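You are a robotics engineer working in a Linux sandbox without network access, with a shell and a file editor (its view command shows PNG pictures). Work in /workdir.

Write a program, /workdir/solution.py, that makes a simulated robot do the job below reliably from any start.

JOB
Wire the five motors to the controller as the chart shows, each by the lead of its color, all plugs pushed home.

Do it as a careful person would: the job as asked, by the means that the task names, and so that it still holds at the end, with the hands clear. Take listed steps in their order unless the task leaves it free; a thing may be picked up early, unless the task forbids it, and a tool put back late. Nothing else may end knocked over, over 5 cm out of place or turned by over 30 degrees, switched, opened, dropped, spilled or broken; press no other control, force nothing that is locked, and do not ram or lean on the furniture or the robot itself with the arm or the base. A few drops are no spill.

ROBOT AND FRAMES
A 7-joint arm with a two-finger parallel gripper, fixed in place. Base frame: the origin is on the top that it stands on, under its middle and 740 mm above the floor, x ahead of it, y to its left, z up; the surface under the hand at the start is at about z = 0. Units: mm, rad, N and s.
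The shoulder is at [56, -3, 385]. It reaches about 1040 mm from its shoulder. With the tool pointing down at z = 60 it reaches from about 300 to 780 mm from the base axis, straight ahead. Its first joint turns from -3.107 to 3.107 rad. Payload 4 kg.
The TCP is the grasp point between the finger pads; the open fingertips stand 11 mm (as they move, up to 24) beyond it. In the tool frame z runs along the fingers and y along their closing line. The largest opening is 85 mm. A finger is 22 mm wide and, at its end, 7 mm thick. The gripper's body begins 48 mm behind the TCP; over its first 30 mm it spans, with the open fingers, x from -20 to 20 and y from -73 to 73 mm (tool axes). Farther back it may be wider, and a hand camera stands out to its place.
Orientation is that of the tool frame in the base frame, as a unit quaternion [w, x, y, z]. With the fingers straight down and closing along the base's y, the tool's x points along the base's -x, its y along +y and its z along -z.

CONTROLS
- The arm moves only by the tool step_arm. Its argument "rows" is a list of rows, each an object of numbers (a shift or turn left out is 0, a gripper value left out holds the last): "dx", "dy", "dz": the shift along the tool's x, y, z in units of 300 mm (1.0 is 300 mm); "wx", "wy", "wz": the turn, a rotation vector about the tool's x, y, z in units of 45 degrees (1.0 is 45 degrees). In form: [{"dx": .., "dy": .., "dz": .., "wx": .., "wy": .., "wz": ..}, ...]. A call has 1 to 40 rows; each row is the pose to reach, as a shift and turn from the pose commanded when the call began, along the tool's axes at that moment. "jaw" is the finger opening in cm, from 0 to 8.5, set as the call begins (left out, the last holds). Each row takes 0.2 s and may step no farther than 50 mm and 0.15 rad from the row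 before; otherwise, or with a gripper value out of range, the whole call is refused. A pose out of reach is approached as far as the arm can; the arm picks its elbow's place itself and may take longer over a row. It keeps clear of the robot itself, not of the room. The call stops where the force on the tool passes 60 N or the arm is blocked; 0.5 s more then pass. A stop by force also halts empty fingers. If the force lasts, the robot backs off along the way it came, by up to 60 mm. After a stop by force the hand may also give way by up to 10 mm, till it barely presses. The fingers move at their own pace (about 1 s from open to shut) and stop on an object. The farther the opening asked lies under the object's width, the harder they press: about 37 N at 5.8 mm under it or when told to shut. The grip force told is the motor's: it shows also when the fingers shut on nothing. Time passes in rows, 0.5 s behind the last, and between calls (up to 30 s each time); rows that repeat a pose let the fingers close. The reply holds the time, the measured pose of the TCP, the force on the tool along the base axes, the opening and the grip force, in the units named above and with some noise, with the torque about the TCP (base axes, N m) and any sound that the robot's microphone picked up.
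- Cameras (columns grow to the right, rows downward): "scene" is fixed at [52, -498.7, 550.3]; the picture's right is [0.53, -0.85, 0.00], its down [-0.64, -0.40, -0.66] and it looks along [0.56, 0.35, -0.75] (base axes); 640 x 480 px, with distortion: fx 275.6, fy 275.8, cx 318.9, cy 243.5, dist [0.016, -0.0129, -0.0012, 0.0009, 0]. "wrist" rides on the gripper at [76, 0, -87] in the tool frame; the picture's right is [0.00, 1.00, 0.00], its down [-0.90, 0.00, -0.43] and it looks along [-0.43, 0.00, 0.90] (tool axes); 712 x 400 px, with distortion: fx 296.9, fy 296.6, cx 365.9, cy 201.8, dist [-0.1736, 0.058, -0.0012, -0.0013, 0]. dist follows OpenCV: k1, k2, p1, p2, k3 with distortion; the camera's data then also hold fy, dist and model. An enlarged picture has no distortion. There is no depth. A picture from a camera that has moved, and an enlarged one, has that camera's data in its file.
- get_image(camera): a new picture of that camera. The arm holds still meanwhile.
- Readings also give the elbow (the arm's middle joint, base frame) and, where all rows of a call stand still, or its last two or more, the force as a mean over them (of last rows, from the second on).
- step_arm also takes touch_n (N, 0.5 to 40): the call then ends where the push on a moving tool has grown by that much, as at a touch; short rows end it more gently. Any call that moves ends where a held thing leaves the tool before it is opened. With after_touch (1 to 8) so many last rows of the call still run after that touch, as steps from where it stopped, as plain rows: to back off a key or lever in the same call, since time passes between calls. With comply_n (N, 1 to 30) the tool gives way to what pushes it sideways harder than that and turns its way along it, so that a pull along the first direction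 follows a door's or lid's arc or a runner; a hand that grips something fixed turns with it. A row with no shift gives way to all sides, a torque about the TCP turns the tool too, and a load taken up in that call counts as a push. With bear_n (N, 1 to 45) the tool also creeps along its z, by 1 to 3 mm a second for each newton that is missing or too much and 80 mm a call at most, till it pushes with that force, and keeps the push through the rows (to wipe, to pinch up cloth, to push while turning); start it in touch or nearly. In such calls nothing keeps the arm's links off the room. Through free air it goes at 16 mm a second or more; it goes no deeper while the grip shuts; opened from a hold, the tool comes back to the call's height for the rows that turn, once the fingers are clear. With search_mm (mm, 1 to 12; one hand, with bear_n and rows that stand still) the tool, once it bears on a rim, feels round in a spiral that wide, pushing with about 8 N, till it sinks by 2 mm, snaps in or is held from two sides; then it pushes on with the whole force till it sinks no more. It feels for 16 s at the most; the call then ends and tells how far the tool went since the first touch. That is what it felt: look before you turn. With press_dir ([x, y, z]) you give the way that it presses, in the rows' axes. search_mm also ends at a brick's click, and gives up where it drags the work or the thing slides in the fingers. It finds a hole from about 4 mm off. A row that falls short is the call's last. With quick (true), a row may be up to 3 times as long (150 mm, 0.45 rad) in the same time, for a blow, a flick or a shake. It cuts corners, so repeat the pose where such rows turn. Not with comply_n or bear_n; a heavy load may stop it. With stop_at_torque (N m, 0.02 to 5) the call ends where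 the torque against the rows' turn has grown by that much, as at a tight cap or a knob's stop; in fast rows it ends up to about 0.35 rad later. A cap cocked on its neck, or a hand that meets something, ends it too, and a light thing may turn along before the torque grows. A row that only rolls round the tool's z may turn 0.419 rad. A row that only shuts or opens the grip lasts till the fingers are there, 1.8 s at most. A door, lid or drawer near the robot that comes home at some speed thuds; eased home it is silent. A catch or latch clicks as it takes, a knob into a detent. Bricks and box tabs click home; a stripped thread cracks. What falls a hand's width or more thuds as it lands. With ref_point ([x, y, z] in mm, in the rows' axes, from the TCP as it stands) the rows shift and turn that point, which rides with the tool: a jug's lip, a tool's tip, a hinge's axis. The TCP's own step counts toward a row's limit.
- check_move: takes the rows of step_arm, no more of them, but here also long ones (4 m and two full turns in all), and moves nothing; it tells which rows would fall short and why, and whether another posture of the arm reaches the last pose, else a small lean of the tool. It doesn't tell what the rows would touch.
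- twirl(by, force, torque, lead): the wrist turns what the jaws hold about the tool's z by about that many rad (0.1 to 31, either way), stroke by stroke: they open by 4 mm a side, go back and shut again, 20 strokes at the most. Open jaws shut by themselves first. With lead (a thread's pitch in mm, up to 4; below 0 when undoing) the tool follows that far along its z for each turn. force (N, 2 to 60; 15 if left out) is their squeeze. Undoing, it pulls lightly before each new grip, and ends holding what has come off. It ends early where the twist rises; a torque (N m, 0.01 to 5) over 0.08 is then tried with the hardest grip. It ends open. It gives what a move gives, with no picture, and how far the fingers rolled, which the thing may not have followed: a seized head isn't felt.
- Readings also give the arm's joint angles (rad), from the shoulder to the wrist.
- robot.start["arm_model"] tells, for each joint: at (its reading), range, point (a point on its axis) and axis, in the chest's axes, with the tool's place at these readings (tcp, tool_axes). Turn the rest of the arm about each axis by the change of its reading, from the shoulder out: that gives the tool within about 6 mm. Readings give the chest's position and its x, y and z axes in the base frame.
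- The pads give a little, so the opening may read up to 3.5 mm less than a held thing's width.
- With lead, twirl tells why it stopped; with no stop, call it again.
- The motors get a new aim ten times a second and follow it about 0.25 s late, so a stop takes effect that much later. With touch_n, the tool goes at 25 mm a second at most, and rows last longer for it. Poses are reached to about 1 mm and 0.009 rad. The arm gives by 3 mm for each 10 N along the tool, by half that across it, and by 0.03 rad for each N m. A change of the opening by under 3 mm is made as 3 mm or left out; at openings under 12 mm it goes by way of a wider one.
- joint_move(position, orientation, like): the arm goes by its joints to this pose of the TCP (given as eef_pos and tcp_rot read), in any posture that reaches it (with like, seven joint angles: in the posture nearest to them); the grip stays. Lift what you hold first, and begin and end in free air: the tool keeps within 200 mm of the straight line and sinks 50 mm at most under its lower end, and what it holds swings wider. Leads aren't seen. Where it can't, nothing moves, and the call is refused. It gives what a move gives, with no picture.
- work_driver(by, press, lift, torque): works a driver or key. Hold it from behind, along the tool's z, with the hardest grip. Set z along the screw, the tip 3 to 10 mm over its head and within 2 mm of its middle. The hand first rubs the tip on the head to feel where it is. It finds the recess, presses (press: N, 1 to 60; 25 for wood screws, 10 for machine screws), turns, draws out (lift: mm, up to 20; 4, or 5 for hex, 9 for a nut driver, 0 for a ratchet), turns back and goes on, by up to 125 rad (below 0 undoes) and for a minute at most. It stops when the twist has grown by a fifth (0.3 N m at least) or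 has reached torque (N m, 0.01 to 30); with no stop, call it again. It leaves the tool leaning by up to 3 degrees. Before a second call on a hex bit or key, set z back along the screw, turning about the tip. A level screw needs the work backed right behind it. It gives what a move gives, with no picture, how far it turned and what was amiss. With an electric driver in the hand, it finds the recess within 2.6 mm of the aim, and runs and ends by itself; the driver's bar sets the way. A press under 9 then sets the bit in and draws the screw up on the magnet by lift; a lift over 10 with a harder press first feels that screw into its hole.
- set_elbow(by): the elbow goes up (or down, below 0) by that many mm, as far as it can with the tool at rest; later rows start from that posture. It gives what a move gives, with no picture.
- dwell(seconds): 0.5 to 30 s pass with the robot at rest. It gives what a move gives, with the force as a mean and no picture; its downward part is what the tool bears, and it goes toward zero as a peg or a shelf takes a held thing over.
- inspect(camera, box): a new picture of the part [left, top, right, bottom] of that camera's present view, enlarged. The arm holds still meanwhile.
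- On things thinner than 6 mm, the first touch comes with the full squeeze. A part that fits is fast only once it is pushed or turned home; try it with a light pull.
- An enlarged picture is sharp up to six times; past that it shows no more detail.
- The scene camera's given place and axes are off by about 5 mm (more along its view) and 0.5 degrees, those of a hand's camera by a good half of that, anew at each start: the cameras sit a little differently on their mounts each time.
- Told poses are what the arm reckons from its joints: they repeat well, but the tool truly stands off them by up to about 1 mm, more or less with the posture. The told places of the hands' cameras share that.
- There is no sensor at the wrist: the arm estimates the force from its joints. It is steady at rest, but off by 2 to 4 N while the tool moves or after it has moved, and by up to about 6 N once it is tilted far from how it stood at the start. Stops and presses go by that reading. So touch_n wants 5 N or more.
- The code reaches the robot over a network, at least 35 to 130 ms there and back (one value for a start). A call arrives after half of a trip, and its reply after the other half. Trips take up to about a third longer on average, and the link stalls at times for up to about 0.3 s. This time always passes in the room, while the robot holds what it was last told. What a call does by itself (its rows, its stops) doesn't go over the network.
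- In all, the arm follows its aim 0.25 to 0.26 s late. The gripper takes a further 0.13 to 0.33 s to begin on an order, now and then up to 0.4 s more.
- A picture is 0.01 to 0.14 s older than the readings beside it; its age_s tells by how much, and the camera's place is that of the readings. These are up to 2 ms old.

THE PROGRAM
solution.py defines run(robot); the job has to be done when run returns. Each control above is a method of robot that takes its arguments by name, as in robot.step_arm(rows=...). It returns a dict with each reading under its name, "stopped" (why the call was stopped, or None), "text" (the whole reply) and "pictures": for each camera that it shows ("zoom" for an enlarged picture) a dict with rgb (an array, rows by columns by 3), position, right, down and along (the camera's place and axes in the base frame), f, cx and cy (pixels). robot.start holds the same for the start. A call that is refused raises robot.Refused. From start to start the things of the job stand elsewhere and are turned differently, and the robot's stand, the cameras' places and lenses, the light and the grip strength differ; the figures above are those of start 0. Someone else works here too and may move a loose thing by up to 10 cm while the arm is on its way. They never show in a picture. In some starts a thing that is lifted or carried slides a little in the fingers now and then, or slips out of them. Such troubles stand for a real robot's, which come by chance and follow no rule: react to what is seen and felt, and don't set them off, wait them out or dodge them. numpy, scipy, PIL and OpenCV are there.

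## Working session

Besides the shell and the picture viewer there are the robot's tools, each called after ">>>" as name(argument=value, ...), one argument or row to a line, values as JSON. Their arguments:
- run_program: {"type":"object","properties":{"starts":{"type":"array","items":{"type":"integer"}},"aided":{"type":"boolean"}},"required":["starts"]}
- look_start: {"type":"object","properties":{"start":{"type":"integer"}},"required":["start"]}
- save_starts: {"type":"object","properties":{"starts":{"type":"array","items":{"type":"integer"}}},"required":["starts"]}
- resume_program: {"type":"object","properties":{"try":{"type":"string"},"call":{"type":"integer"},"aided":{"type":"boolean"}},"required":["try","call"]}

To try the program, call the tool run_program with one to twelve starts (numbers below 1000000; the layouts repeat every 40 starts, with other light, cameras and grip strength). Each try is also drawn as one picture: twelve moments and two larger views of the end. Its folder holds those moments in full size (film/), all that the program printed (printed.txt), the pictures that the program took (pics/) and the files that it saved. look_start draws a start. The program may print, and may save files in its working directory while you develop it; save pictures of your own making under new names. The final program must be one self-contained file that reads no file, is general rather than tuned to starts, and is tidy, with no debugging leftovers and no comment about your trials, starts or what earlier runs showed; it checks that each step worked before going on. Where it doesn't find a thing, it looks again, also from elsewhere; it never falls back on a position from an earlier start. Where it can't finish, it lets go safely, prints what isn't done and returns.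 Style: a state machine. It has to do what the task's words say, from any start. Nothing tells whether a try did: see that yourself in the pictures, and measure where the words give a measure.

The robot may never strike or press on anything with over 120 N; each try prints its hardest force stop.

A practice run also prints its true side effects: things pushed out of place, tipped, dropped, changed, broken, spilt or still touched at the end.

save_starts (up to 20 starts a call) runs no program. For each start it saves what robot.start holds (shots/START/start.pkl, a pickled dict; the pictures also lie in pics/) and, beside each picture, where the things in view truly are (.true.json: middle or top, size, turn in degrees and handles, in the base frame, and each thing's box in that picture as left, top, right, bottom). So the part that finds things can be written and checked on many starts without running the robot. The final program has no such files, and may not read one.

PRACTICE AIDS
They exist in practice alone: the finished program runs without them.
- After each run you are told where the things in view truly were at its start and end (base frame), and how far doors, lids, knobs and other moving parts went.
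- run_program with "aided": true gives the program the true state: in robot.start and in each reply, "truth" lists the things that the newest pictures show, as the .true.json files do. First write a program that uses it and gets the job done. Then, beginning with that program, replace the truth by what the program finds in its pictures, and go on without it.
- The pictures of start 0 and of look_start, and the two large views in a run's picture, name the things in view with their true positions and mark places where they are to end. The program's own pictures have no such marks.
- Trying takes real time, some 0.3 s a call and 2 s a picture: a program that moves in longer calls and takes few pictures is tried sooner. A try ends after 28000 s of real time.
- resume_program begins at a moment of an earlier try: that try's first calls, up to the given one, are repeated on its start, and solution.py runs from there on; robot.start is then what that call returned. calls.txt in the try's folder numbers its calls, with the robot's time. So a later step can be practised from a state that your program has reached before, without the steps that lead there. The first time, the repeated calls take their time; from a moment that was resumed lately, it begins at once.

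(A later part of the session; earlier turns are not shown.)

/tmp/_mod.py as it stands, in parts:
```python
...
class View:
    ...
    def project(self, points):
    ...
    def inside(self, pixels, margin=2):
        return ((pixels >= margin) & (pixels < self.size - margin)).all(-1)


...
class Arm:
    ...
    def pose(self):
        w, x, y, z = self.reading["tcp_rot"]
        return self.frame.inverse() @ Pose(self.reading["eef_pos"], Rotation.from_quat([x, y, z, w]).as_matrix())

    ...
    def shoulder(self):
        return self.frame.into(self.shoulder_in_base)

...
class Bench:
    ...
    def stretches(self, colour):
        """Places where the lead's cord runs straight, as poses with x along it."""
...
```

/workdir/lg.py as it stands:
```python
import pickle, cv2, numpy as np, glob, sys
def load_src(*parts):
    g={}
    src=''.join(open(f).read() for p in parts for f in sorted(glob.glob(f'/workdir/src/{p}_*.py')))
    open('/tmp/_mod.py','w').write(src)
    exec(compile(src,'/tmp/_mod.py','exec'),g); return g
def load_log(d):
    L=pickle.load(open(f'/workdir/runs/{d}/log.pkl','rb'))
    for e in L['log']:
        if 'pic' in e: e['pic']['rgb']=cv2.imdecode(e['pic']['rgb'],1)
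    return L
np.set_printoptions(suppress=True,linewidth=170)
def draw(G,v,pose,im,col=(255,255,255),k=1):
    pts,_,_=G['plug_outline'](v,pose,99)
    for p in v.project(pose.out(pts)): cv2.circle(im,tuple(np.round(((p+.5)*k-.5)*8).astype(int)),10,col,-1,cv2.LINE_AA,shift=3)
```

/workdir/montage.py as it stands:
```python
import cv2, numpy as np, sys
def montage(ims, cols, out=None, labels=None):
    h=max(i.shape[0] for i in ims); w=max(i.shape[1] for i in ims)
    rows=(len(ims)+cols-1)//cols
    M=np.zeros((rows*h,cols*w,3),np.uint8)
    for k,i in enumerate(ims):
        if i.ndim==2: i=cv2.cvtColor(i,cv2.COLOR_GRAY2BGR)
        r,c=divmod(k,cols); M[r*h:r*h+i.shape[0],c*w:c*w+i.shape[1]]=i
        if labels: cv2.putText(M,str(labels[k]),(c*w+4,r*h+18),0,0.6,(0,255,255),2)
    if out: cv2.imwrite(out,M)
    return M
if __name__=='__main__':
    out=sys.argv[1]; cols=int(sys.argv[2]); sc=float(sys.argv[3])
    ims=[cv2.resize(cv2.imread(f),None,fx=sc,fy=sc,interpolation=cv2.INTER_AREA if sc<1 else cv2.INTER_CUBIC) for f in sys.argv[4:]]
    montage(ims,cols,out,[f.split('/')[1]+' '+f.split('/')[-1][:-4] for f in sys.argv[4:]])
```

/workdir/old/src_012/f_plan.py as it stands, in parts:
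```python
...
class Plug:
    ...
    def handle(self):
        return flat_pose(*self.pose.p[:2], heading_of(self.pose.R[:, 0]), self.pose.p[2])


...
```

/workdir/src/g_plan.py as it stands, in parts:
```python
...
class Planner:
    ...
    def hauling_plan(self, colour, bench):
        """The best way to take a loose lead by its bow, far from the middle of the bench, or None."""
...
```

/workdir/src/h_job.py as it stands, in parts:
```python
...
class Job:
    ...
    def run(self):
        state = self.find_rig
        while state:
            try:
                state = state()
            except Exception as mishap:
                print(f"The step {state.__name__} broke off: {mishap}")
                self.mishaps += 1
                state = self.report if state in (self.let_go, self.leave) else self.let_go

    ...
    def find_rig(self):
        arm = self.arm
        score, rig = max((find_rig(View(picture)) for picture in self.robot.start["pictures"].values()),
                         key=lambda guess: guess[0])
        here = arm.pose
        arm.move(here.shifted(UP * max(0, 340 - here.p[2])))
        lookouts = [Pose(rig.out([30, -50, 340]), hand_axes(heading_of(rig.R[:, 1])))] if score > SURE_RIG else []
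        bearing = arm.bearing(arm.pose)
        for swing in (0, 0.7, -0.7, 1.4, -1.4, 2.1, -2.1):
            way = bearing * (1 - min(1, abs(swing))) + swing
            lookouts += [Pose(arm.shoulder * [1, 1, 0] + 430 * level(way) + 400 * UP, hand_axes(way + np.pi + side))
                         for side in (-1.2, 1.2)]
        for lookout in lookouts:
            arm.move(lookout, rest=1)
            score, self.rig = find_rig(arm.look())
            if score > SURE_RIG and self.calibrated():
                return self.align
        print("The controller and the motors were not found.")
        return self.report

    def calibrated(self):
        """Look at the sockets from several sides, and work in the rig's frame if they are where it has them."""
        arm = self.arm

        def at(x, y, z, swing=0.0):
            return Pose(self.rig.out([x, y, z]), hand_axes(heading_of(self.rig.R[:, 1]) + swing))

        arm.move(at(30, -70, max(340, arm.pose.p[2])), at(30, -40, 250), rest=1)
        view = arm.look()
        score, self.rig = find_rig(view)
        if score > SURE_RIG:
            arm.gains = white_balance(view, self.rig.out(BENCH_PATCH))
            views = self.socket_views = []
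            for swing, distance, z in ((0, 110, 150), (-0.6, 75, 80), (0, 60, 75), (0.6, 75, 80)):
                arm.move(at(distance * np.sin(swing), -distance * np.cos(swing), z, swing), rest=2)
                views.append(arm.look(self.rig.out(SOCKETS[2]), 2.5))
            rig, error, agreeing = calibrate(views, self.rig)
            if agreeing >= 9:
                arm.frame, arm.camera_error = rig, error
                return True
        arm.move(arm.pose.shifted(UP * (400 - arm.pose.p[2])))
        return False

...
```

```bash
cd /workdir; ls runs | grep -E "start(12|52|92|132|172)$"; echo; for d in $(ls -d runs/* | grep -E "start(12|52|92|132|172)$"); do [ -f $d/calls.txt ] && echo $d $(wc -l < $d/calls.txt) "$(tail -1 $d/calls.txt | cut -c1-100)"; done; echo; ls runs/067_start172; ls runs/067_start172/pics | grep png | head -100 | tr '\n' ' '; echo; cat t_haul.py; cat t_top.py; cat vw.py
```

```text
008_start12
009_start12
010_start12
012_start12
016_start12
018_start12
020_start12
030_start52
047_start132
067_start172

runs/008_start12 132 132 179.3 s inspect
runs/010_start12 106 106 219.6 s inspect
runs/012_start12 406 406 601.9 s step_arm
runs/016_start12 142 142 305.9 s get_image
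runs/018_start12 431 431 754.0 s step_arm
runs/020_start12 21 21 26.6 s inspect
runs/030_start52 400 400 730.6 s step_arm
runs/047_start132 441 441 803.4 s step_arm
runs/067_start172 819 819 1438.9 s step_arm

calls.txt
film
film.png
pics
printed.txt
solution.py
000_scene.png 000_wrist.png 005_wrist.png 008_wrist.png 010_zoom.png 013_zoom.png 015_zoom.png 017_zoom.png 020_zoom.png 022_zoom.png 026_zoom.png 027_zoom.png 028_zoom.png 030_zoom.png 034_wrist.png 037_wrist.png 039_wrist.png 042_zoom.png 044_zoom.png 046_zoom.png 055_zoom.png 059_zoom.png 069_wrist.png 071_wrist.png 073_wrist.png 076_zoom.png 078_zoom.png 080_zoom.png 089_zoom.png 093_zoom.png 107_wrist.png 109_wrist.png 111_wrist.png 114_zoom.png 116_zoom.png 118_zoom.png 127_zoom.png 130_zoom.png 140_wrist.png 142_wrist.png 145_wrist.png 147_zoom.png 149_zoom.png 152_zoom.png 160_zoom.png 167_zoom.png 177_wrist.png 179_wrist.png 181_wrist.png 183_zoom.png 185_zoom.png 188_zoom.png 196_zoom.png 199_zoom.png 209_wrist.png 211_wrist.png 213_wrist.png 215_zoom.png 217_zoom.png 219_zoom.png 228_zoom.png 231_zoom.png 240_wrist.png 242_wrist.png 244_wrist.png 247_zoom.png 249_zoom.png 251_zoom.png 258_zoom.png 262_zoom.png 270_wrist.png 272_wrist.png 274_wrist.png 277_zoom.png 279_zoom.png 281_zoom.png 288_zoom.png 294_zoom.png 304_wrist.png 306_wrist.png 308_wrist.png 310_zoom.png 312_zoom.png 314_zoom.png 323_zoom.png 326_zoom.png 349_wrist.png 351_wrist.png 353_wrist.png 355_zoom.png 357_zoom.png 359_zoom.png 367_zoom.png 371_zoom.png 380_wrist.png 382_wrist.png 384_wrist.png 386_zoom.png 388_zoom.png 390_zoom.png 
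from lg import *
import json,time
G=load_src('a','b','c','d','e','f','g'); Pose=G['Pose']
log=load_log('057_start169'); e=[x for x in log['log'] if x['tag']=='survey'][-1]
import os
shot=sorted(glob.glob('shots/*/start.pkl'))[0]
class R: start=pickle.load(open(shot,'rb'))
arm=G['Arm'](R); arm.frame=Pose(*e['frame']); arm.camera_error=e['err']; arm.gains=e['gains']
W={'red':(0,5),'green':(1,6),'blue':(2,7),'yellow':(3,8),'orange':(4,9)}
seated={s:c for c in W for s in W[c] if c!='blue'}
P=sorted(glob.glob('runs/056_start169/pics/*_wrist.png'))[3:]
def view(p):
    pic=json.load(open(p[:-3]+'json')); pic['rgb']=cv2.imread(p)[...,::-1].copy()
    return G['colour_maps'](G['View'](pic,e['err'],arm.frame),e['gains'])
print('shoulder',arm.shoulder.round())
def show(plan):
    if not plan: return 'None'
    a=plan.handle.R.T@plan.tool.R[:,2]
    return '%s hd %4.0f fingers %s bite %4.1f reach %3.0f cost %.1f'%(plan.handle.p[:2].round(),np.degrees(G['heading_of'](plan.handle.R[:,0])),a.round(2),G['bite'](plan.handle,plan.tool),np.linalg.norm(arm.wrist(plan.tool)),plan.cost)
if __name__=='__main__':
  for k in range(11,26):
    b=G['Bench']([view(p) for p in P[3*k:3*k+3]],{'blue':2},seated)
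    pl=G['Planner'](arm,W,seated); t=time.time(); plan=pl.hauling_plan('blue',b)
    print(P[3*k][-13:-10],len(b.stretches('blue')),show(plan),'%.1fs'%(time.time()-t))
# top-down mosaics of the surveys: t_top.py cols run:which ...
from vw import *
G=load_src('a','b','c')
def top(L,idx,k=1.0):
    xs,ys=np.meshgrid(np.arange(-340,400,1/k),np.arange(30,-290,-1/k)); pts=np.stack([xs,ys,0*xs+8],-1)
    out=np.zeros(xs.shape+(3,),np.uint8); best=np.full(xs.shape,1e9)
    for i in idx:
        e=L[i]; v=G['View'](e['pic'],e['err'],G['Pose'](*e['frame'])); px=v.project(pts)
        d=np.where(v.inside(px),np.linalg.norm(pts-v.pose.p,axis=-1),1e9)
        out=np.where((d<best)[...,None],G['sample'](v.rgb,px),out); best=np.minimum(best,d)
    return out[...,::-1].copy()
if __name__=='__main__':
    ims=[];lab=[]; k=float(sys.argv[2])
    for a in sys.argv[3:]:
        r,w=a.split(':'); L=load_log(run_dir(r))['log']; S=[i for i,e in enumerate(L) if e['tag']=='survey']; S=[S[i:i+3] for i in range(0,len(S),3)]
        for n in (range(len(S)) if w=='all' else map(int,w.split(','))): ims.append(top(L,S[n],k)); lab.append('%s %d p%d'%(r[4:],n,S[n][0]))
    montage(ims,int(sys.argv[1]),'v/w.png',lab)
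# usage: vw.py run cols scale idx... -> v/w.png
import sys,glob
from lg import *
from montage import montage
def run_dir(s):
    return sorted(glob.glob(f'/workdir/runs/{s}') or glob.glob(f'/workdir/runs/{s}*'))[-1].split('/')[-1]
def view_of(G,e):
    return G['colour_maps'](G['View'](e['pic'],e['err'],G['Pose'](*e['frame'])),e['gains'])
if __name__=='__main__':
    d=run_dir(sys.argv[1]); L=load_log(d)['log']; cols=int(sys.argv[2]); sc=float(sys.argv[3])
    idx=[]
    for a in sys.argv[4:]:
        if a.isdigit(): idx.append(int(a))
        elif '-' in a and a[0].isdigit(): lo,hi=a.split('-'); idx+=range(int(lo),int(hi)+1)
        else: idx+=[i for i,e in enumerate(L) if e['tag']==a]
    ims=[cv2.resize(L[i]['pic']['rgb'][...,::-1],(int(712*sc),int(400*sc)),interpolation=cv2.INTER_AREA) for i in idx]
    montage(ims,cols,'v/w.png',['%d %s'%(i,L[i]['tag']) for i in idx]); print(idx, L[idx[0]]['pic']['rgb'].shape)
```

```bash
cd /workdir; ls runs/067_start172/pics | grep png | tail -n +100 | tr '\n' ' '; echo; sed -n 540,720p runs/067_start172/calls.txt | cut -c1-110 | awk '{printf "%s | ", $0} NR%4==0{print ""}'; cat runs/067_start172/pics/380_wrist.json; cat lg.py; cat montage.py
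```

```text
390_zoom.png 393_zoom.png 395_zoom.png 397_zoom.png 399_wrist.png 401_wrist.png 404_wrist.png 406_zoom.png 408_zoom.png 410_zoom.png 412_zoom.png 415_zoom.png 417_zoom.png 419_wrist.png 421_wrist.png 424_wrist.png 426_zoom.png 428_zoom.png 430_zoom.png 432_zoom.png 434_zoom.png 436_zoom.png 450_wrist.png 452_wrist.png 455_wrist.png 457_zoom.png 459_zoom.png 462_zoom.png 464_zoom.png 466_zoom.png 468_zoom.png 470_wrist.png 472_wrist.png 475_wrist.png 477_zoom.png 479_zoom.png 481_zoom.png 483_zoom.png 485_zoom.png 488_zoom.png 490_wrist.png 492_wrist.png 495_wrist.png 497_zoom.png 499_zoom.png 501_zoom.png 503_zoom.png 505_zoom.png 507_zoom.png 509_wrist.png 511_wrist.png 515_wrist.png 517_zoom.png 519_zoom.png 521_zoom.png 523_zoom.png 525_zoom.png 527_zoom.png 541_wrist.png 543_wrist.png 546_wrist.png 548_zoom.png 550_zoom.png 552_zoom.png 554_zoom.png 556_zoom.png 558_zoom.png 560_wrist.png 562_wrist.png 566_wrist.png 568_zoom.png 570_zoom.png 572_zoom.png 574_zoom.png 576_zoom.png 578_zoom.png 580_wrist.png 582_wrist.png 585_wrist.png 587_zoom.png 589_zoom.png 591_zoom.png 593_zoom.png 595_zoom.png 598_zoom.png 600_wrist.png 602_wrist.png 605_wrist.png 607_zoom.png 609_zoom.png 611_zoom.png 613_zoom.png 615_zoom.png 617_zoom.png 631_wrist.png 633_wrist.png 636_wrist.png 638_zoom.png 640_zoom.png 642_zoom.png 644_zoom.png 646_zoom.png 648_zoom.png 650_wrist.png 652_wrist.png 655_wrist.png 657_zoom.png 659_zoom.png 662_zoom.png 664_zoom.png 666_zoom.png 668_zoom.png 670_wrist.png 672_wrist.png 675_wrist.png 677_zoom.png 679_zoom.png 681_zoom.png 683_zoom.png 685_zoom.png 687_zoom.png 689_wrist.png 691_wrist.png 694_wrist.png 697_zoom.png 699_zoom.png 701_zoom.png 703_zoom.png 705_zoom.png 707_zoom.png 720_wrist.png 722_wrist.png 725_wrist.png 727_zoom.png 729_zoom.png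 732_zoom.png 734_zoom.png 736_zoom.png 738_zoom.png 740_wrist.png 742_wrist.png 745_wrist.png 747_zoom.png 749_zoom.png 751_zoom.png 753_zoom.png 755_zoom.png 757_zoom.png 759_wrist.png 761_wrist.png 764_wrist.png 766_zoom.png 768_zoom.png 770_zoom.png 773_zoom.png 775_zoom.png 777_zoom.png 799_wrist.png 801_wrist.png 804_wrist.png 806_zoom.png 808_zoom.png 810_zoom.png 817_zoom.png 823_zoom.png 831_wrist.png 833_wrist.png 835_wrist.png 837_zoom.png 839_zoom.png 841_zoom.png 848_zoom.png 851_zoom.png 860_zoom.png 862_zoom.png 864_zoom.png 866_zoom.png 868_zoom.png 870_zoom.png 872_zoom.png 874_zoom.png 876_zoom.png 878_zoom.png 
540 938.3 s step_arm | 541 938.3 s inspect | 542 940.6 s step_arm | 543 940.6 s inspect | 
544 942.6 s step_arm | 545 942.6 s inspect | 546 947.6 s step_arm | 547 947.7 s get_image | 
548 949.6 s step_arm | 549 949.7 s get_image | 550 952.0 s joint_move | 551 954.5 s step_arm | 
552 954.6 s get_image | 553 959.6 s step_arm | 554 959.7 s inspect | 555 961.9 s step_arm | 
556 961.9 s inspect | 557 963.9 s step_arm | 558 963.9 s inspect | 559 968.6 s step_arm | 
560 968.6 s inspect | 561 970.9 s step_arm | 562 970.9 s inspect | 563 972.9 s step_arm | 
564 972.9 s inspect | 565 978.8 s step_arm | 566 980.0 s step_arm | 567 981.3 s step_arm | 
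568 984.4 s step_arm | 569 985.6 s step_arm | 570 986.9 s step_arm | 571 988.5 s step_arm | 
572 989.6 s step_arm | 573 991.1 s step_arm | 574 996.1 s step_arm | 575 997.5 s step_arm | 
576 1000.8 s step_arm | 577 1000.8 s get_image | 578 1003.0 s step_arm | 579 1003.1 s get_image | 
580 1005.4 s joint_move | 581 1007.7 s step_arm | 582 1007.8 s get_image | 583 1012.5 s step_arm | 
584 1012.6 s inspect | 585 1014.8 s step_arm | 586 1014.8 s inspect | 587 1016.8 s step_arm | 
588 1016.9 s inspect | 589 1023.0 s step_arm | 590 1023.0 s inspect | 591 1025.3 s step_arm | 
592 1025.3 s inspect | 593 1027.3 s step_arm | 594 1027.4 s inspect | 595 1032.5 s step_arm | 
596 1032.6 s get_image | 597 1035.0 s step_arm | 598 1035.0 s get_image | 599 1037.2 s joint_move | 
600 1039.5 s step_arm | 601 1039.5 s get_image | 602 1044.4 s step_arm | 603 1044.5 s inspect | 
604 1046.7 s step_arm | 605 1046.7 s inspect | 606 1048.7 s step_arm | 607 1048.8 s inspect | 
608 1053.7 s step_arm | 609 1053.8 s inspect | 610 1056.0 s step_arm | 611 1056.0 s inspect | 
612 1058.0 s step_arm | 613 1058.0 s inspect | 614 1062.2 s step_arm | 615 1062.2 s get_image | 
616 1064.4 s step_arm | 617 1064.4 s get_image | 618 1066.4 s joint_move | 619 1068.9 s step_arm | 
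620 1069.0 s get_image | 621 1073.2 s step_arm | 622 1073.3 s inspect | 623 1075.5 s step_arm | 
624 1075.5 s inspect | 625 1077.5 s step_arm | 626 1077.5 s inspect | 627 1082.5 s step_arm | 
628 1082.6 s inspect | 629 1084.9 s step_arm | 630 1084.9 s inspect | 631 1087.0 s step_arm | 
632 1087.1 s inspect | 633 1092.1 s step_arm | 634 1092.2 s get_image | 635 1094.2 s step_arm | 
636 1094.2 s get_image | 637 1096.4 s joint_move | 638 1099.0 s step_arm | 639 1099.0 s get_image | 
640 1103.9 s step_arm | 641 1103.9 s inspect | 642 1106.2 s step_arm | 643 1106.2 s inspect | 
644 1108.2 s step_arm | 645 1108.2 s inspect | 646 1113.0 s step_arm | 647 1113.0 s inspect | 
648 1115.2 s step_arm | 649 1115.3 s inspect | 650 1117.3 s step_arm | 651 1117.3 s inspect | 
652 1123.4 s step_arm | 653 1124.5 s step_arm | 654 1125.7 s step_arm | 655 1128.8 s step_arm | 
656 1130.1 s step_arm | 657 1131.3 s step_arm | 658 1132.8 s step_arm | 659 1134.8 s step_arm | 
660 1136.8 s step_arm | 661 1141.8 s step_arm | 662 1143.1 s step_arm | 663 1146.7 s step_arm | 
664 1146.7 s get_image | 665 1148.9 s step_arm | 666 1148.9 s get_image | 667 1151.1 s joint_move | 
668 1153.6 s step_arm | 669 1153.7 s get_image | 670 1158.4 s step_arm | 671 1158.4 s inspect | 
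672 1160.6 s step_arm | 673 1160.7 s inspect | 674 1162.7 s step_arm | 675 1162.7 s inspect | 
676 1168.1 s step_arm | 677 1168.1 s inspect | 678 1170.6 s step_arm | 679 1170.6 s inspect | 
680 1172.6 s step_arm | 681 1172.7 s inspect | 682 1177.6 s step_arm | 683 1177.7 s get_image | 
684 1180.0 s step_arm | 685 1180.1 s get_image | 686 1182.3 s joint_move | 687 1184.9 s step_arm | 
688 1185.0 s get_image | 689 1190.0 s step_arm | 690 1190.0 s inspect | 691 1192.2 s step_arm | 
692 1192.2 s inspect | 693 1194.2 s step_arm | 694 1194.3 s inspect | 695 1199.1 s step_arm | 
696 1199.2 s inspect | 697 1201.4 s step_arm | 698 1201.4 s inspect | 699 1203.4 s step_arm | 
700 1203.5 s inspect | 701 1208.2 s step_arm | 702 1208.2 s get_image | 703 1210.4 s step_arm | 
704 1210.4 s get_image | 705 1212.4 s joint_move | 706 1214.9 s step_arm | 707 1215.0 s get_image | 
708 1219.5 s step_arm | 709 1219.6 s inspect | 710 1221.8 s step_arm | 711 1221.8 s inspect | 
712 1223.8 s step_arm | 713 1223.8 s inspect | 714 1229.1 s step_arm | 715 1229.1 s inspect | 
716 1231.5 s step_arm | 717 1231.5 s inspect | 718 1233.5 s step_arm | 719 1233.5 s inspect | 
720 1241.7 s step_arm | {"position": [774.7, -279.8, 327.1], "right": [-0.9742, -0.003, -0.2255], "down": [-0.086, 0.9293, 0.3593], "along": [0.2085, 0.3695, -0.9056], "f": 296.9, "cx": 365.9, "cy": 201.8, "fy": 296.6, "dist": [-0.1736, 0.058, -0.0012, -0.0013, 0], "model": "radial", "age_s": 0.036}import pickle, cv2, numpy as np, glob, sys
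def load_src(*parts):
    g={}
    src=''.join(open(f).read() for p in parts for f in sorted(glob.glob(f'/workdir/src/{p}_*.py')))
    open('/tmp/_mod.py','w').write(src)
    exec(compile(src,'/tmp/_mod.py','exec'),g); return g
def load_log(d):
    L=pickle.load(open(f'/workdir/runs/{d}/log.pkl','rb'))
    for e in L['log']:
        if 'pic' in e: e['pic']['rgb']=cv2.imdecode(e['pic']['rgb'],1)
    return L
np.set_printoptions(suppress=True,linewidth=170)
def draw(G,v,pose,im,col=(255,255,255),k=1):
    pts,_,_=G['plug_outline'](v,pose,99)
    for p in v.project(pose.out(pts)): cv2.circle(im,tuple(np.round(((p+.5)*k-.5)*8).astype(int)),10,col,-1,cv2.LINE_AA,shift=3)
import cv2, numpy as np, sys
def montage(ims, cols, out=None, labels=None):
    h=max(i.shape[0] for i in ims); w=max(i.shape[1] for i in ims)
    rows=(len(ims)+cols-1)//cols
    M=np.zeros((rows*h,cols*w,3),np.uint8)
    for k,i in enumerate(ims):
        if i.ndim==2: i=cv2.cvtColor(i,cv2.COLOR_GRAY2BGR)
        r,c=divmod(k,cols); M[r*h:r*h+i.shape[0],c*w:c*w+i.shape[1]]=i
        if labels: cv2.putText(M,str(labels[k]),(c*w+4,r*h+18),0,0.6,(0,255,255),2)
    if out: cv2.imwrite(out,M)
    return M
if __name__=='__main__':
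    out=sys.argv[1]; cols=int(sys.argv[2]); sc=float(sys.argv[3])
    ims=[cv2.resize(cv2.imread(f),None,fx=sc,fy=sc,interpolation=cv2.INTER_AREA if sc<1 else cv2.INTER_CUBIC) for f in sys.argv[4:]]
    montage(ims,cols,out,[f.split('/')[1]+' '+f.split('/')[-1][:-4] for f in sys.argv[4:]])
```

```bash
cd /workdir; P=runs/067_start172/pics; python3 montage.py v/w.png 2 1.0 $P/380_wrist.png $P/490_wrist.png $P/580_wrist.png $P/670_wrist.png $P/759_wrist.png $P/799_wrist.png
```

```text
(no output)
```

View /workdir/v/w.png

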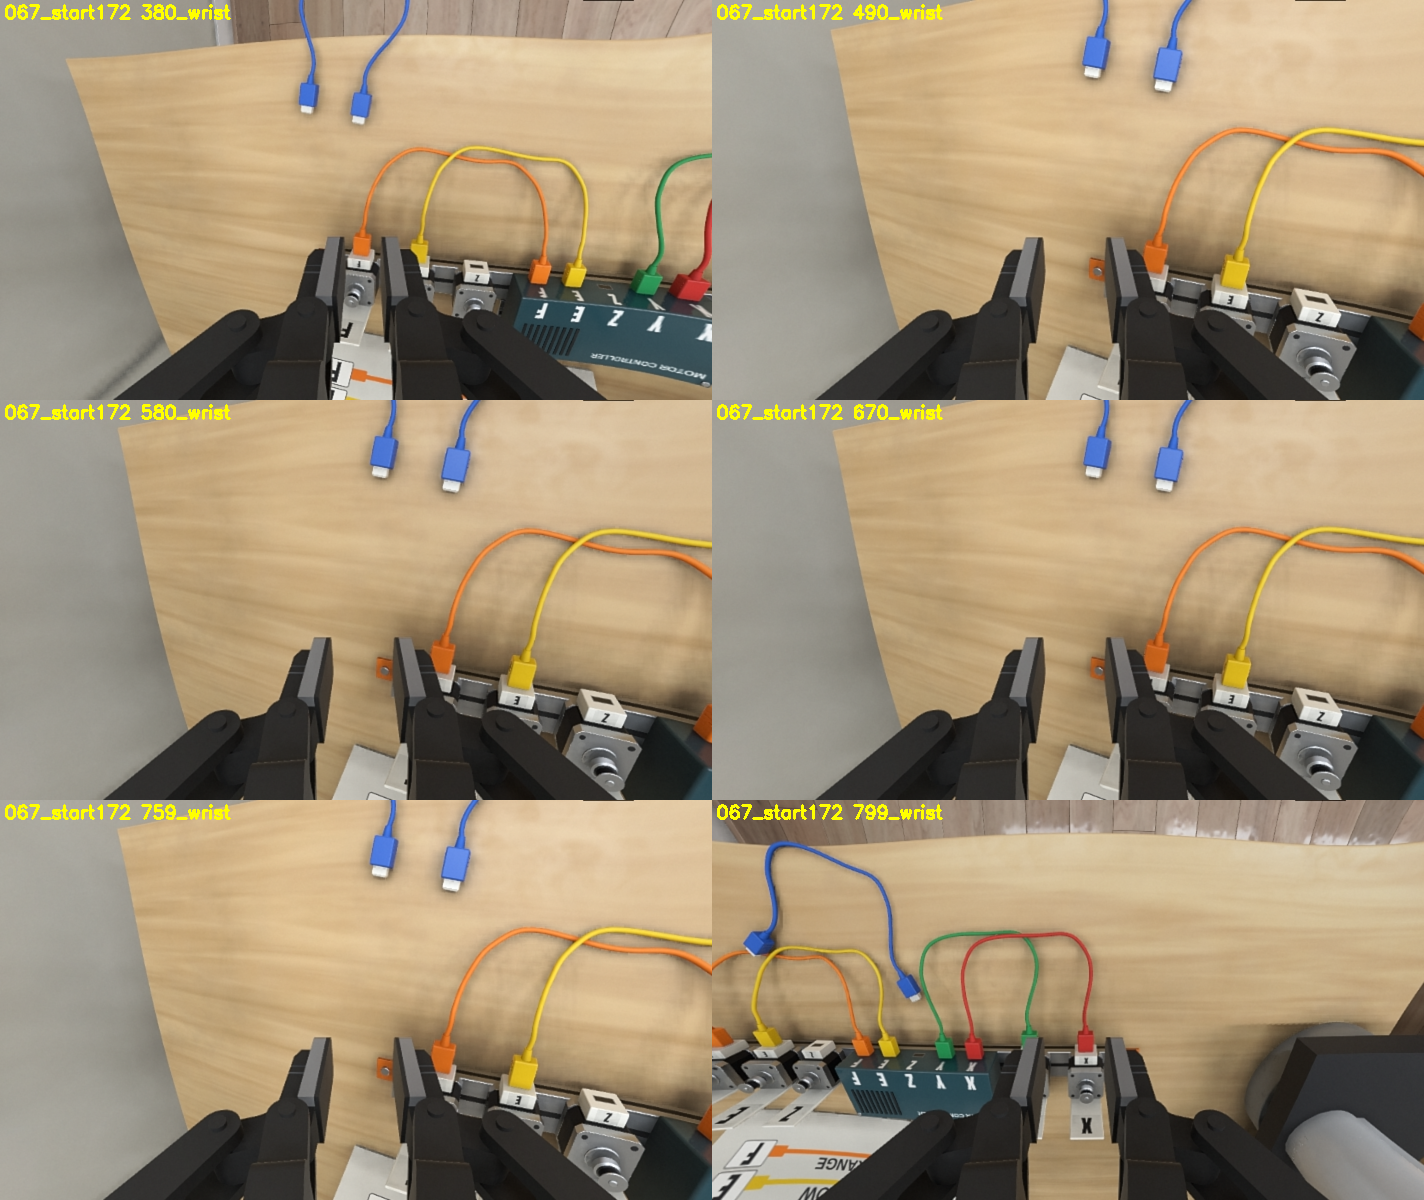

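```bash
cd /workdir; cat > t_172.py <<'EOF'
from lg import *
import json,time
from montage import montage
G=load_src('a','b','c','d','e','f','g'); Pose=G['Pose']
D='runs/067_start172/pics/'
def pic(n):
    p=json.load(open(D+n+'.json')); p['rgb']=cv2.imread(D+n+'.png')[...,::-1].copy(); return p
v=G['View'](pic('008_wrist')); s,rig=G['find_rig'](v); gains=G['white_balance'](v,rig.out(G['BENCH_PATCH']))
rig,err,n=G['calibrate']([G['View'](pic('%03d_zoom'%i)) for i in (10,13,15,17,20,22)],rig); print(s,n,rig.p,err)
shots=sorted(glob.glob('shots/12/start.pkl')+glob.glob('shots/172/start.pkl')); print(shots)
class R: start=pickle.load(open(shots[-1],'rb'))
arm=G['Arm'](R); arm.frame=rig; arm.camera_error=err; arm.gains=gains
W={'red':(0,5),'green':(1,6),'blue':(2,7),'yellow':(3,8),'orange':(4,9)}
seated={s:c for c in W for s in W[c] if c!='blue'}
views=[G['colour_maps'](G['View'](pic('%03d_wrist'%i),err,rig),gains) for i in (419,421,424)]
b=G['Bench'](views,{'blue':2},seated); print('shoulder',arm.shoulder.round(),[p.pose.p.round() for p in b.plugs])
print([p.p[:2].round().tolist() for p in b.stretches('blue')])
k=1.5
xs,ys=np.meshgrid(np.arange(-100,500,1/k),np.arange(30,-380,-1/k)); pts=np.stack([xs,ys,0*xs+2],-1)
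out=np.zeros(xs.shape+(3,),np.uint8); best=np.full(xs.shape,1e9)
for v in views:
    px=v.project(pts); d=np.where(v.inside(px),np.linalg.norm(pts-v.pose.p,axis=-1),1e9)
    out=np.where((d<best)[...,None],G['sample'](v.rgb,px),out); best=np.minimum(best,d)
out=out[...,::-1].copy()
pl=G['Planner'](arm,W,seated)
for i in range(7):
    plan=pl.hauling_plan('blue',b)
    if not plan: break
    print(i,plan.handle.p.round(),round(plan.cost,1),plan.tool.R[:,2].round(2))
    pl.failures.append(('bow',plan.handle.p))
    c=(int((plan.handle.p[0]+100)*k),int((30-plan.handle.p[1])*k)); cv2.circle(out,c,6,(0,0,255),1); cv2.putText(out,str(i),(c[0]+8,c[1]),0,.5,(0,0,255),1)
cv2.imwrite('v/w.png',out)
EOF
python3 t_172.py
```

```text
4.0461674 20 [570.19143226 -85.82068101   0.47953246] [ 1.22081633 -1.68287553  6.48922892 -0.00337394  0.00311077  0.0003721 ]
['shots/12/start.pkl']
shoulder [-510.   85.  384.] [array([ 282., -174.,    6.]), array([ 341., -185.,    6.])]
[[268.0, -223.0], [276.0, -210.0], [336.0, -223.0], [338.0, -206.0]]
```

View /workdir/v/w.png

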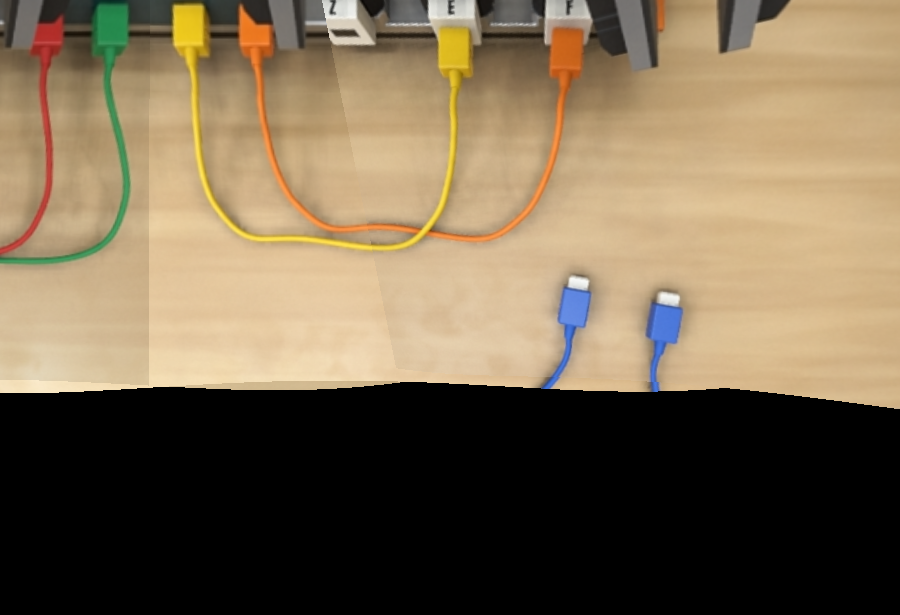

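```bash
cd /workdir; cat build.sh; diff -r src old/src_067 && echo same; sh build.sh | grep -v "unused local"; md5sum solution.py
```

```text
cd /workdir; if [ "$1" = final ]; then cat src/[a-z]_*.py > solution.py; python chk.py -u; else cat src/[a-z]_*.py dev_job.py > solution.py; python chk.py; fi
same
ok 2058 lines
9b3d112db33f220334151ca8163ed55f  solution.py
```

>>> run_program(
  starts=[172],
)

```text
start 172: the program ran to its end; ended at 815 s after 455 calls; force stops 0; side effects: none; picture: runs/069_start172/film.png
truly, at the start (base frame, mm): red motor lead middle [782.0, -230.0, 3.0]; red plug middle [765.0, -138.0, 6.0], turned -8.0 degrees; red plug middle [824.0, -146.0, 6.0], turned -8.0 degrees; green motor lead middle [460.0, -317.0, 2.0]; green plug middle [446.0, -225.0, 6.0], turned -10.0 degrees; green plug middle [505.0, -235.0, 6.0], turned -10.0 degrees; blue motor lead middle [866.0, -352.0, -2.0]; blue plug middle [852.0, -260.0, 6.0], turned -10.0 degrees; blue plug middle [911.0, -270.0, 6.0], turned -10.0 degrees; yellow motor lead middle [301.0, -200.0, 3.0]; yellow plug middle [240.0, -128.0, 6.0], turned 21.0 degrees; yellow plug middle [296.0, -106.0, 6.0], turned 21.0 degrees; orange motor lead middle [632.0, -202.0, 3.0]; orange plug middle [658.0, -111.0, 6.0], turned -35.0 degrees; orange plug middle [707.0, -146.0, 6.0], turned -35.0 degrees; wiring chart middle [731.0, 164.0, 133.0], turned -3.0 degrees
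truly, at the end (base frame, mm): red motor lead middle [428.0, -190.0, 18.0]; red plug middle [360.0, -109.0, 35.0], turned 0.0 degrees; red plug middle [493.0, -98.0, 34.0], turned -2.0 degrees; green motor lead middle [480.0, -190.0, 16.0]; green plug middle [425.0, -109.0, 34.0], turned 0.0 degrees; green plug middle [532.0, -98.0, 34.0], turned 0.0 degrees; blue motor lead middle [639.0, -188.0, 15.0]; blue plug middle [570.0, -98.0, 34.0], turned 0.0 degrees; blue plug middle [715.0, -109.0, 34.0], turned 0.0 degrees; yellow motor lead middle [690.0, -186.0, 14.0]; yellow plug middle [608.0, -98.0, 34.0], turned 1.0 degrees; yellow plug middle [779.0, -109.0, 34.0], turned -2.0 degrees; orange motor lead middle [743.0, -183.0, 15.0]; orange plug middle [646.0, -98.0, 34.0], turned 1.0 degrees; orange plug middle [845.0, -109.0, 34.0], turned -1.0 degrees; wiring chart middle [731.0, 164.0, 133.0], turned -3.0 degrees
g6 g1 r5^!lif r0b^ r5b o9b o4 y3^ y8b bH b2^ b7 | seated 10 snapped 10 gaps 0.5..1.0 cpu 101 elbow 320 J4 short 0
```

```bash
cd /workdir; cp old/solution_final_067.py solution.py; md5sum solution.py; cat runs/069_start172/printed.txt | tail -40 | cut -c1-220; cat dev_job.py | head -90
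```

```text
fbecc19779195e22f502c00a1f573b1a  solution.py
g6 g1 r5^!lif r0b^ r5b o9b o4 y3^ y8b bH b2^ b7 | seated 10 snapped 10 gaps 0.5..1.0 cpu 101 elbow 320 J4 short 0


# ---- dev only
import pickle, time as _time
LOG=[]; OUT=[]; FORCE=[]; STOP_AFTER_ALIGN=False
def P(*a): OUT.append(' '.join(str(x) for x in a))
def V(a,n=0): return '['+' '.join(('%.'+str(n)+'f')%x for x in np.ravel(a))+']'
class Rec:
    def __init__(s,robot): s.r=robot; s.start=robot.start; s.Refused=robot.Refused; s.job=None; s.tag=''; s.n=0; s.pressing=None; s.low=999; s.J=[]; s.jm=0
    def __getattr__(s,n):
        f=getattr(s.r,n)
        def g(**kw):
            r=f(**kw); s.n+=1; arm=s.job.arm
            if 'elbow' in r:
                s.low=min(s.low,r['elbow'][2]); s.J.append(np.r_[s.n,r['joint angles'],r['elbow'],r['eef_pos']])
                for l in r['text'].split('\n'):
                    if l.startswith('out of reach'): P('    #%d SHORT'%s.n,l[49:150])
            if n in('joint_move','set_elbow'): P('    JOINT',V(arm.reading['joint angles'],2),'->',V(r['joint angles'],2)); s.jm+=1
            heard=[l for l in r['text'].split('\n') if l.startswith('heard')]
            if n in('inspect','get_image'):
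                for k,p in r['pictures'].items():
                    q=dict(p); q['rgb']=cv2.imencode('.png',p['rgb'])[1]
                    OUT[max(i for i,l in enumerate(OUT) if l[0]!=' ')]+=' p%d'%len(LOG)
                    LOG.append(dict(tag=s.tag,cam=kw['camera'],pic=q,truth=r.get('truth'),err=arm.camera_error.copy(),gains=arm.gains.copy(),tool=(arm.pose.p,arm.pose.R),frame=(arm.frame.p,arm.frame.R),jaw=arm.opening,seated=dict(s.job.seated),shoulder=arm.shoulder,
                        colour=s.job.plan.plug.colour if s.job.plan else None,spot=s.job.plan.plug.pose.p if s.job.plan else None,socket=s.job.socket,grip=(s.job.grip.p,s.job.grip.R) if s.job.grip else None))
                if heard: P('    ',*heard)
            elif s.pressing is not None:
                OUT[-1]+=' %.0fN/%.1f'%(-(np.array(r['ft_force'])@arm.frame.R)[1],(arm.frame.into(r['eef_pos'])-s.pressing.p)[1])+''.join(' '+h[7:] for h in heard)+(' STOP '+r['stopped'][:60] if r.get('stopped') else '')
            elif r.get('stopped') or heard:
                P('    #%d'%s.n,V(arm.frame.into(r['eef_pos']),1),'F',V(np.array(r['ft_force'])@arm.frame.R),r['grip_width'],(r['stopped'] or '').replace('the force on the tool changed by as much as was asked; the commanded pose now lies on the','T#').split('#')[0].replace('stopped in row ','r')[:60],*heard)
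            return r
        return g
def _grip(g): return V(g.p,1)+V(np.degrees(turn_vector(np.diag([-1,1,-1.])@g.R)),1)
def _wrap(name,show):
    f=globals()[name]
    def g(*a,**k):
        r=f(*a,**k); show(a,r); return r
    globals()[name]=g
def _plug(p): return '%s%s%d'%(p.colour[0],V(p.pose.p[:2]),np.degrees(p.heading))
def run(robot):
    rec=Rec(robot); job=Job(rec); rec.job=job; arm=job.arm; state=job.find_rig; line=[]; t0=_time.process_time()
    _wrap('held_plug',lambda a,r:P('    held',_grip(arm.pose.inverse()@r[0]),'%.2f'%r[1],arm.opening,'prior',_grip(arm.pose.inverse()@a[2])))
    _wrap('boot_held_plug',lambda a,r:P('    boot',None if r is None else V(np.degrees(turn_vector(a[2].R.T@r.R))[:2],1),arm.opening))
    _wrap('crossed_share',lambda a,r:r>0.01 and P('    crossed %.2f'%r))
    _wrap('resting_plug',lambda a,r:P('    close %.2f'%r[0],V(r[1].p,1)))
    _wrap('seated_plug',lambda a,r:P('    gap',job.socket,r if r is None else '%.1f'%r))
    _wrap('find_socket',lambda a,r:a[1] is BASE and P('    socket',None if r is None else V(a[0].pose.p+a[0].rays(r)[0]*(a[0].rays(r)[0]@(a[2]-a[0].pose.p))-a[2],1)))
    _wrap('calibrate',lambda a,r:P('    agreeing',r[2]))
    pr=arm.press
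    def press(goal,*a):
        P('    press'); rec.pressing=goal; r=pr(goal,*a); rec.pressing=None; OUT[-1]+=' jaw %.1f'%arm.opening; return r
    arm.press=press
    rp=job.planner.resting_place
    def resting_place(plan,grip,bench):
        r=rp(plan,grip,bench); P('    rest',None if r is None else V((r@grip).p)+' hd %d'%np.degrees(heading_of((r@grip).R[:,0]))); return r
    job.planner.resting_place=resting_place
    try:
        while state:
            name=state.__name__; rec.tag=name
            if name!='check_all': P('%s #%d t=%.0f'%(name,rec.n,arm.reading['time_s']))
            state=state(); nxt=state.__name__ if state else ''; p=job.plan
            if name in('find_rig','align'): P('    shoulder',V(arm.shoulder,1),'err',V(arm.camera_error[:3],1),V(arm.camera_error[3:]*1000,1),'frame',V(arm.frame.p,1),'%.4f'%heading_of(arm.frame.R[:,0]))
            if name=='read_chart':
                n=sum(e['tag']==name for e in LOG)//4
                if n!=1 or job.wiring!={'red':(0,5),'green':(1,6),'blue':(2,7),'yellow':(3,8),'orange':(4,9)}: line.append('CHART%d%s'%(n,job.wiring))
            if name=='unplug' and p.plug.colour in FORCE: FORCE.remove(p.plug.colour)
            if name=='survey' and nxt=='choose': job.bench.plugs=[q for q in job.bench.plugs if q.colour not in FORCE or len(job.planner.free_sockets(q.colour))==2]
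            if name=='survey' and nxt=='choose': P('   ',*[_plug(q) for q in job.bench.plugs])
            if name=='choose' and p:
                q=p.plug; P('    plan',_plug(q),'z%.0f p%d r%d cov%d'%(q.pose.p[2],np.degrees(q.pitch),np.degrees(q.roll),q.covered),'sock',p.socket,p.part,'%.0f'%p.length,'cost %.1f'%p.cost+' end%d'%q.end*(len(job.planner.free_sockets(q.colour))==2)+' RESORT'*p.last_resort,
                  *(['lean/roll',V(np.degrees(np.arcsin([-p.tool.R[2,0],p.tool.R[2,1]]))),'tip %.0f snag %.1f reach %.0f'%(tip_height(p.tool,p.opening),snag_cost(q.around,p.tool,p.opening),np.linalg.norm(arm.wrist(p.tool)))] if p.tool else []),*(['lay',V(p.laying[0].p[:2]),'%d'%np.degrees(arm.split(p.laying[0])[0])] if p.laying else []))
            if name=='grasp': P('    jaw',job.held_opening); line.append(p.plug.colour[0]+(str(p.socket)+'b'*(p.part=='boot')+'^'*bool(p.laying) if p.socket is not None else dict(body='M',boot='B',cord='C',bow='H')[p.part])+'U'*(nxt=='unplug')+'!'*(nxt not in('lift','unplug')))
            if name=='unplug' and nxt!='carry': line[-1]+='!unp'
            if name in('lift','carry','line_up') and nxt=='lay_down' and p.socket is not None: line[-1]+='!'+name[:3]
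            if name=='push' and nxt!='survey': line[-1]+={'line_up':'+','lay_down':'v'}.get(nxt,'~')
            if name=='align' and STOP_AFTER_ALIGN: print(*[l for l in OUT if 'shoulder' in l or 'agreeing' in l],sep='\n'); break
            if name=='press_home': line.append('P%d'%job.socket)
            if name=='look_closely' and nxt=='survey': line.append('?')
            if name=='survey' and nxt=='check_all' and len(job.seated)<10: line.append('POP')
    finally:
        print(' '.join(line),'| seated',len(job.seated),'snapped',len(job.snapped),'gaps %.1f..%.1f'%(min(job.gaps.values(),default=9),max(job.gaps.values(),default=9)),'cpu %.0f'%(_time.process_time()-t0),'elbow %.0f'%rec.low,'J%d'%rec.jm,'short %d'%sum('SHORT' in l for l in OUT))
        open('trace.txt','w').write('\n'.join(OUT)); pickle.dump(dict(log=LOG,J=np.array(rec.J)),open('log.pkl','wb'))
```

```bash
cd /workdir; grep -n "RESORT" -A12 runs/069_start172/trace.txt | cut -c1-200 | tail -40; sed -i 's/for i in (419,421,424)/for i in map(int,sys.argv[1:4])/' t_172.py; for s in "380 382 384" "399 401 404" "490 492 495" "509 511 515" "600 602 605" "689 691 694" "759 761 764"; do echo "== $s"; python3 t_172.py $s | tail -n +3; done
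```

```text
189:    plan b[338 -238]126 z2 p0 r0 cov0 sock None bow 0 cost 26.5 end0 RESORT lean/roll [-54 0] tip 0 snag 0.0 reach 721
190-survey #312 t=545 p94 p95 p96
191-    JOINT [-0.83 0.84 -0.61 1.46 0.54 1.01 -1.48] -> [-0.48 0.74 0.03 1.48 -0.02 0.92 -1.06]
192-    b[282 -174]78 b[341 -185]78
193-choose #319 t=557
194-    plan b[282 -174]78 z6 p-1 r1 cov0 sock None body 0 cost 21.0 end-1
195-look_closely #319 t=557 p97 p98 p99
196-    close 0.97 [281.8 -173.7 5.6]
197-choose #325 t=567
198-    plan b[341 -185]78 z6 p-2 r0 cov0 sock None body 0 cost 21.0 end1
199-look_closely #325 t=567 p100 p101 p102
200-    close 0.96 [340.6 -184.2 6.0]
201-choose #331 t=576
202:    plan b[238 -283]105 z2 p0 r0 cov0 sock None bow 0 cost 26.5 end0 RESORT lean/roll [-43 0] tip 0 snag 0.0 reach 719
203-survey #331 t=576 p103 p104 p105
204-    JOINT [-0.43 1.06 -0.41 0.87 0.37 1.27 -1.46] -> [-0.28 1.02 0.01 0.88 -0.02 1.24 -1.28]
205-    b[282 -175]79 b[341 -185]78
206-choose #338 t=588
207-    plan b[282 -175]79 z6 p-6 r0 cov0 sock None body 0 cost 21.0 end-1
208-look_closely #338 t=588 p106 p107 p108
209-    close 0.96 [281.9 -173.6 5.7]
210-choose #344 t=596
211-    plan b[341 -185]78 z6 p-4 r1 cov0 sock None body 0 cost 21.0 end1
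212-look_closely #344 t=596 p109 p110 p111
213-    close 0.98 [340.9 -184.1 5.6]
214-choose #350 t=605
215:    plan b[268 -223]27 z2 p0 r0 cov0 sock None bow 0 cost 26.5 end0 RESORT lean/roll [-43 -0] tip -0 snag 0.0 reach 724
216-grasp #350 t=605
217-    jaw 2.4
218-lift #355 t=620
219-lay_down #356 t=623
220-    rest [20 -130 3] hd 90
221-rise #364 t=661
222-survey #368 t=670 p112 p113 p114
223-    JOINT [-0.57 0.85 -0.39 1.15 0.31 1.21 -1.38] -> [-0.38 0.81 0.02 1.16 -0.02 1.18 -1.17]
224-    b[201 -146]38 b[5 -83]114
225-choose #376 t=684
226-    plan b[201 -146]38 z6 p-2 r-1 cov0 sock 7 body 0 cost 12.9 end1 lean/roll [15 -0] tip 0 snag 0.0 reach 706
227-look_closely #376 t=684 p115 p116 p117
== 380 382 384
shoulder [-510.   85.  384.] [array([ 282., -174.,    6.]), array([ 341., -184.,    6.])]
[[236.0, -274.0], [240.0, -260.0], [247.0, -246.0], [256.0, -236.0], [266.0, -224.0], [275.0, -212.0], [279.0, -197.0], [336.0, -223.0], [337.0, -208.0], [339.0, -239.0], [344.0, -255.0], [347.0, -276.0]]
0 [ 339. -239.    2.] 2.7 [ 0.49 -0.65 -0.58]
1 [ 256. -236.    2.] 3.3 [ 0.61  0.31 -0.73]
2 [ 339. -239.    2.] 5.7 [ 0.49 -0.65 -0.58]
3 [ 256. -236.    2.] 6.3 [ 0.61  0.31 -0.73]
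4 [ 339. -239.    2.] 8.7 [ 0.49 -0.65 -0.58]
5 [ 256. -236.    2.] 9.3 [ 0.61  0.31 -0.73]
6 [ 339. -239.    2.] 11.7 [ 0.49 -0.65 -0.58]
== 399 401 404
shoulder [-510.   85.  384.] [array([ 282., -174.,    6.]), array([ 341., -185.,    6.])]
[[238.0, -285.0], [237.0, -270.0], [242.0, -256.0], [245.0, -294.0], [250.0, -243.0], [259.0, -233.0], [269.0, -221.0], [277.0, -209.0], [338.0, -234.0], [337.0, -212.0], [339.0, -297.0], [342.0, -252.0], [345.0, -284.0], [346.0, -269.0]]
0 [ 245. -294.    2.] 1.8 [ 0.39 -0.27 -0.88]
1 [ 259. -233.    2.] 3.3 [ 0.62  0.29 -0.73]
2 [ 245. -294.    2.] 4.8 [ 0.39 -0.27 -0.88]
3 [ 259. -233.    2.] 6.3 [ 0.62  0.29 -0.73]
4 [ 245. -294.    2.] 7.8 [ 0.39 -0.27 -0.88]
5 [ 259. -233.    2.] 9.3 [ 0.62  0.29 -0.73]
6 [ 245. -294.    2.] 10.8 [ 0.39 -0.27 -0.88]
== 490 492 495
shoulder [-510.   85.  384.] [array([ 282., -175.,    6.]), array([ 341., -185.,    6.])]
[[270.0, -223.0], [277.0, -211.0], [336.0, -224.0], [338.0, -207.0]]
== 509 511 515
shoulder [-510.   85.  384.] [array([ 282., -175.,    6.]), array([ 341., -185.,    6.])]
[[239.0, -273.0], [243.0, -290.0], [243.0, -259.0], [252.0, -245.0], [253.0, -299.0], [261.0, -233.0], [266.0, -304.0], [271.0, -222.0], [278.0, -209.0], [282.0, -309.0], [296.0, -313.0], [309.0, -313.0], [324.0, -311.0], [336.0, -216.0], [337.0, -231.0], [337.0, -304.0], [342.0, -248.0], [345.0, -291.0], [347.0, -264.0]]
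0 [ 296. -313.    2.] 1.6 [ 0.67 -0.1  -0.73]
1 [ 266. -304.    2.] 1.6 [ 0.45 -0.15 -0.88]
2 [ 309. -313.    2.] 1.6 [ 0.81  0.04 -0.58]
3 [ 282. -309.    2.] 1.7 [ 0.64 -0.23 -0.73]
4 [ 253. -299.    2.] 1.7 [ 0.44 -0.19 -0.88]
5 [ 243. -290.    2.] 1.9 [ 0.24 -0.42 -0.88]
6 [ 324. -311.    2.] 2.6 [ 0.81 -0.05 -0.58]
== 600 602 605
shoulder [-510.   85.  384.] [array([ 282., -175.,    6.]), array([ 341., -185.,    6.])]
[[239.0, -280.0], [240.0, -265.0], [244.0, -292.0], [247.0, -251.0], [256.0, -239.0], [257.0, -301.0], [266.0, -228.0], [270.0, -305.0], [274.0, -216.0], [279.0, -201.0], [285.0, -310.0], [299.0, -313.0], [313.0, -313.0], [327.0, -310.0], [336.0, -223.0], [338.0, -236.0], [339.0, -301.0], [342.0, -250.0], [346.0, -288.0], [347.0, -267.0]]
0 [ 299. -313.    2.] 1.5 [ 0.68 -0.06 -0.73]
1 [ 285. -310.    2.] 1.7 [ 0.65 -0.21 -0.73]
2 [ 257. -301.    2.] 1.7 [ 0.45 -0.17 -0.88]
3 [ 270. -305.    2.] 1.8 [ 0.65 -0.2  -0.73]
4 [ 244. -292.    2.] 1.8 [ 0.32 -0.35 -0.88]
5 [ 313. -313.    2.] 2.5 [ 0.66 -0.16 -0.73]
6 [ 327. -310.    2.] 2.6 [ 0.81  0.03 -0.58]
== 689 691 694
shoulder [-510.   85.  384.] [array([ 282., -175.,    6.]), array([ 341., -185.,    6.])]
[[239.0, -281.0], [240.0, -266.0], [246.0, -294.0], [245.0, -253.0], [255.0, -240.0], [258.0, -301.0], [265.0, -229.0], [274.0, -306.0], [274.0, -216.0], [279.0, -202.0], [289.0, -310.0], [303.0, -313.0], [317.0, -312.0], [331.0, -308.0], [336.0, -226.0], [340.0, -242.0], [341.0, -298.0], [344.0, -256.0], [347.0, -283.0]]
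0 [ 303. -313.    2.] 1.5 [ 0.68 -0.06 -0.73]
1 [ 289. -310.    2.] 1.6 [ 0.66 -0.19 -0.73]
2 [ 258. -301.    2.] 1.7 [ 0.45 -0.17 -0.88]
3 [ 274. -306.    2.] 1.8 [ 0.66 -0.19 -0.73]
4 [ 246. -294.    2.] 1.8 [ 0.35 -0.32 -0.88]
5 [ 317. -312.    2.] 2.4 [ 0.67 -0.11 -0.73]
6 [ 340. -242.    2.] 2.7 [ 0.5  -0.64 -0.58]
== 759 761 764
shoulder [-510.   85.  384.] [array([ 341., -185.,    6.]), array([ 282., -175.,    6.])]
[[268.0, -225.0], [276.0, -213.0], [280.0, -196.0], [336.0, -224.0], [338.0, -206.0]]
0 [ 268. -225.    2.] 3.3 [ 0.61  0.31 -0.73]
1 [ 268. -225.    2.] 6.3 [ 0.61  0.31 -0.73]
2 [ 268. -225.    2.] 9.3 [ 0.61  0.31 -0.73]
3 [ 268. -225.    2.] 12.3 [ 0.61  0.31 -0.73]
4 [ 268. -225.    2.] 15.3 [ 0.61  0.31 -0.73]
5 [ 268. -225.    2.] 18.3 [ 0.61  0.31 -0.73]
6 [ 268. -225.    2.] 21.3 [ 0.61  0.31 -0.73]
```

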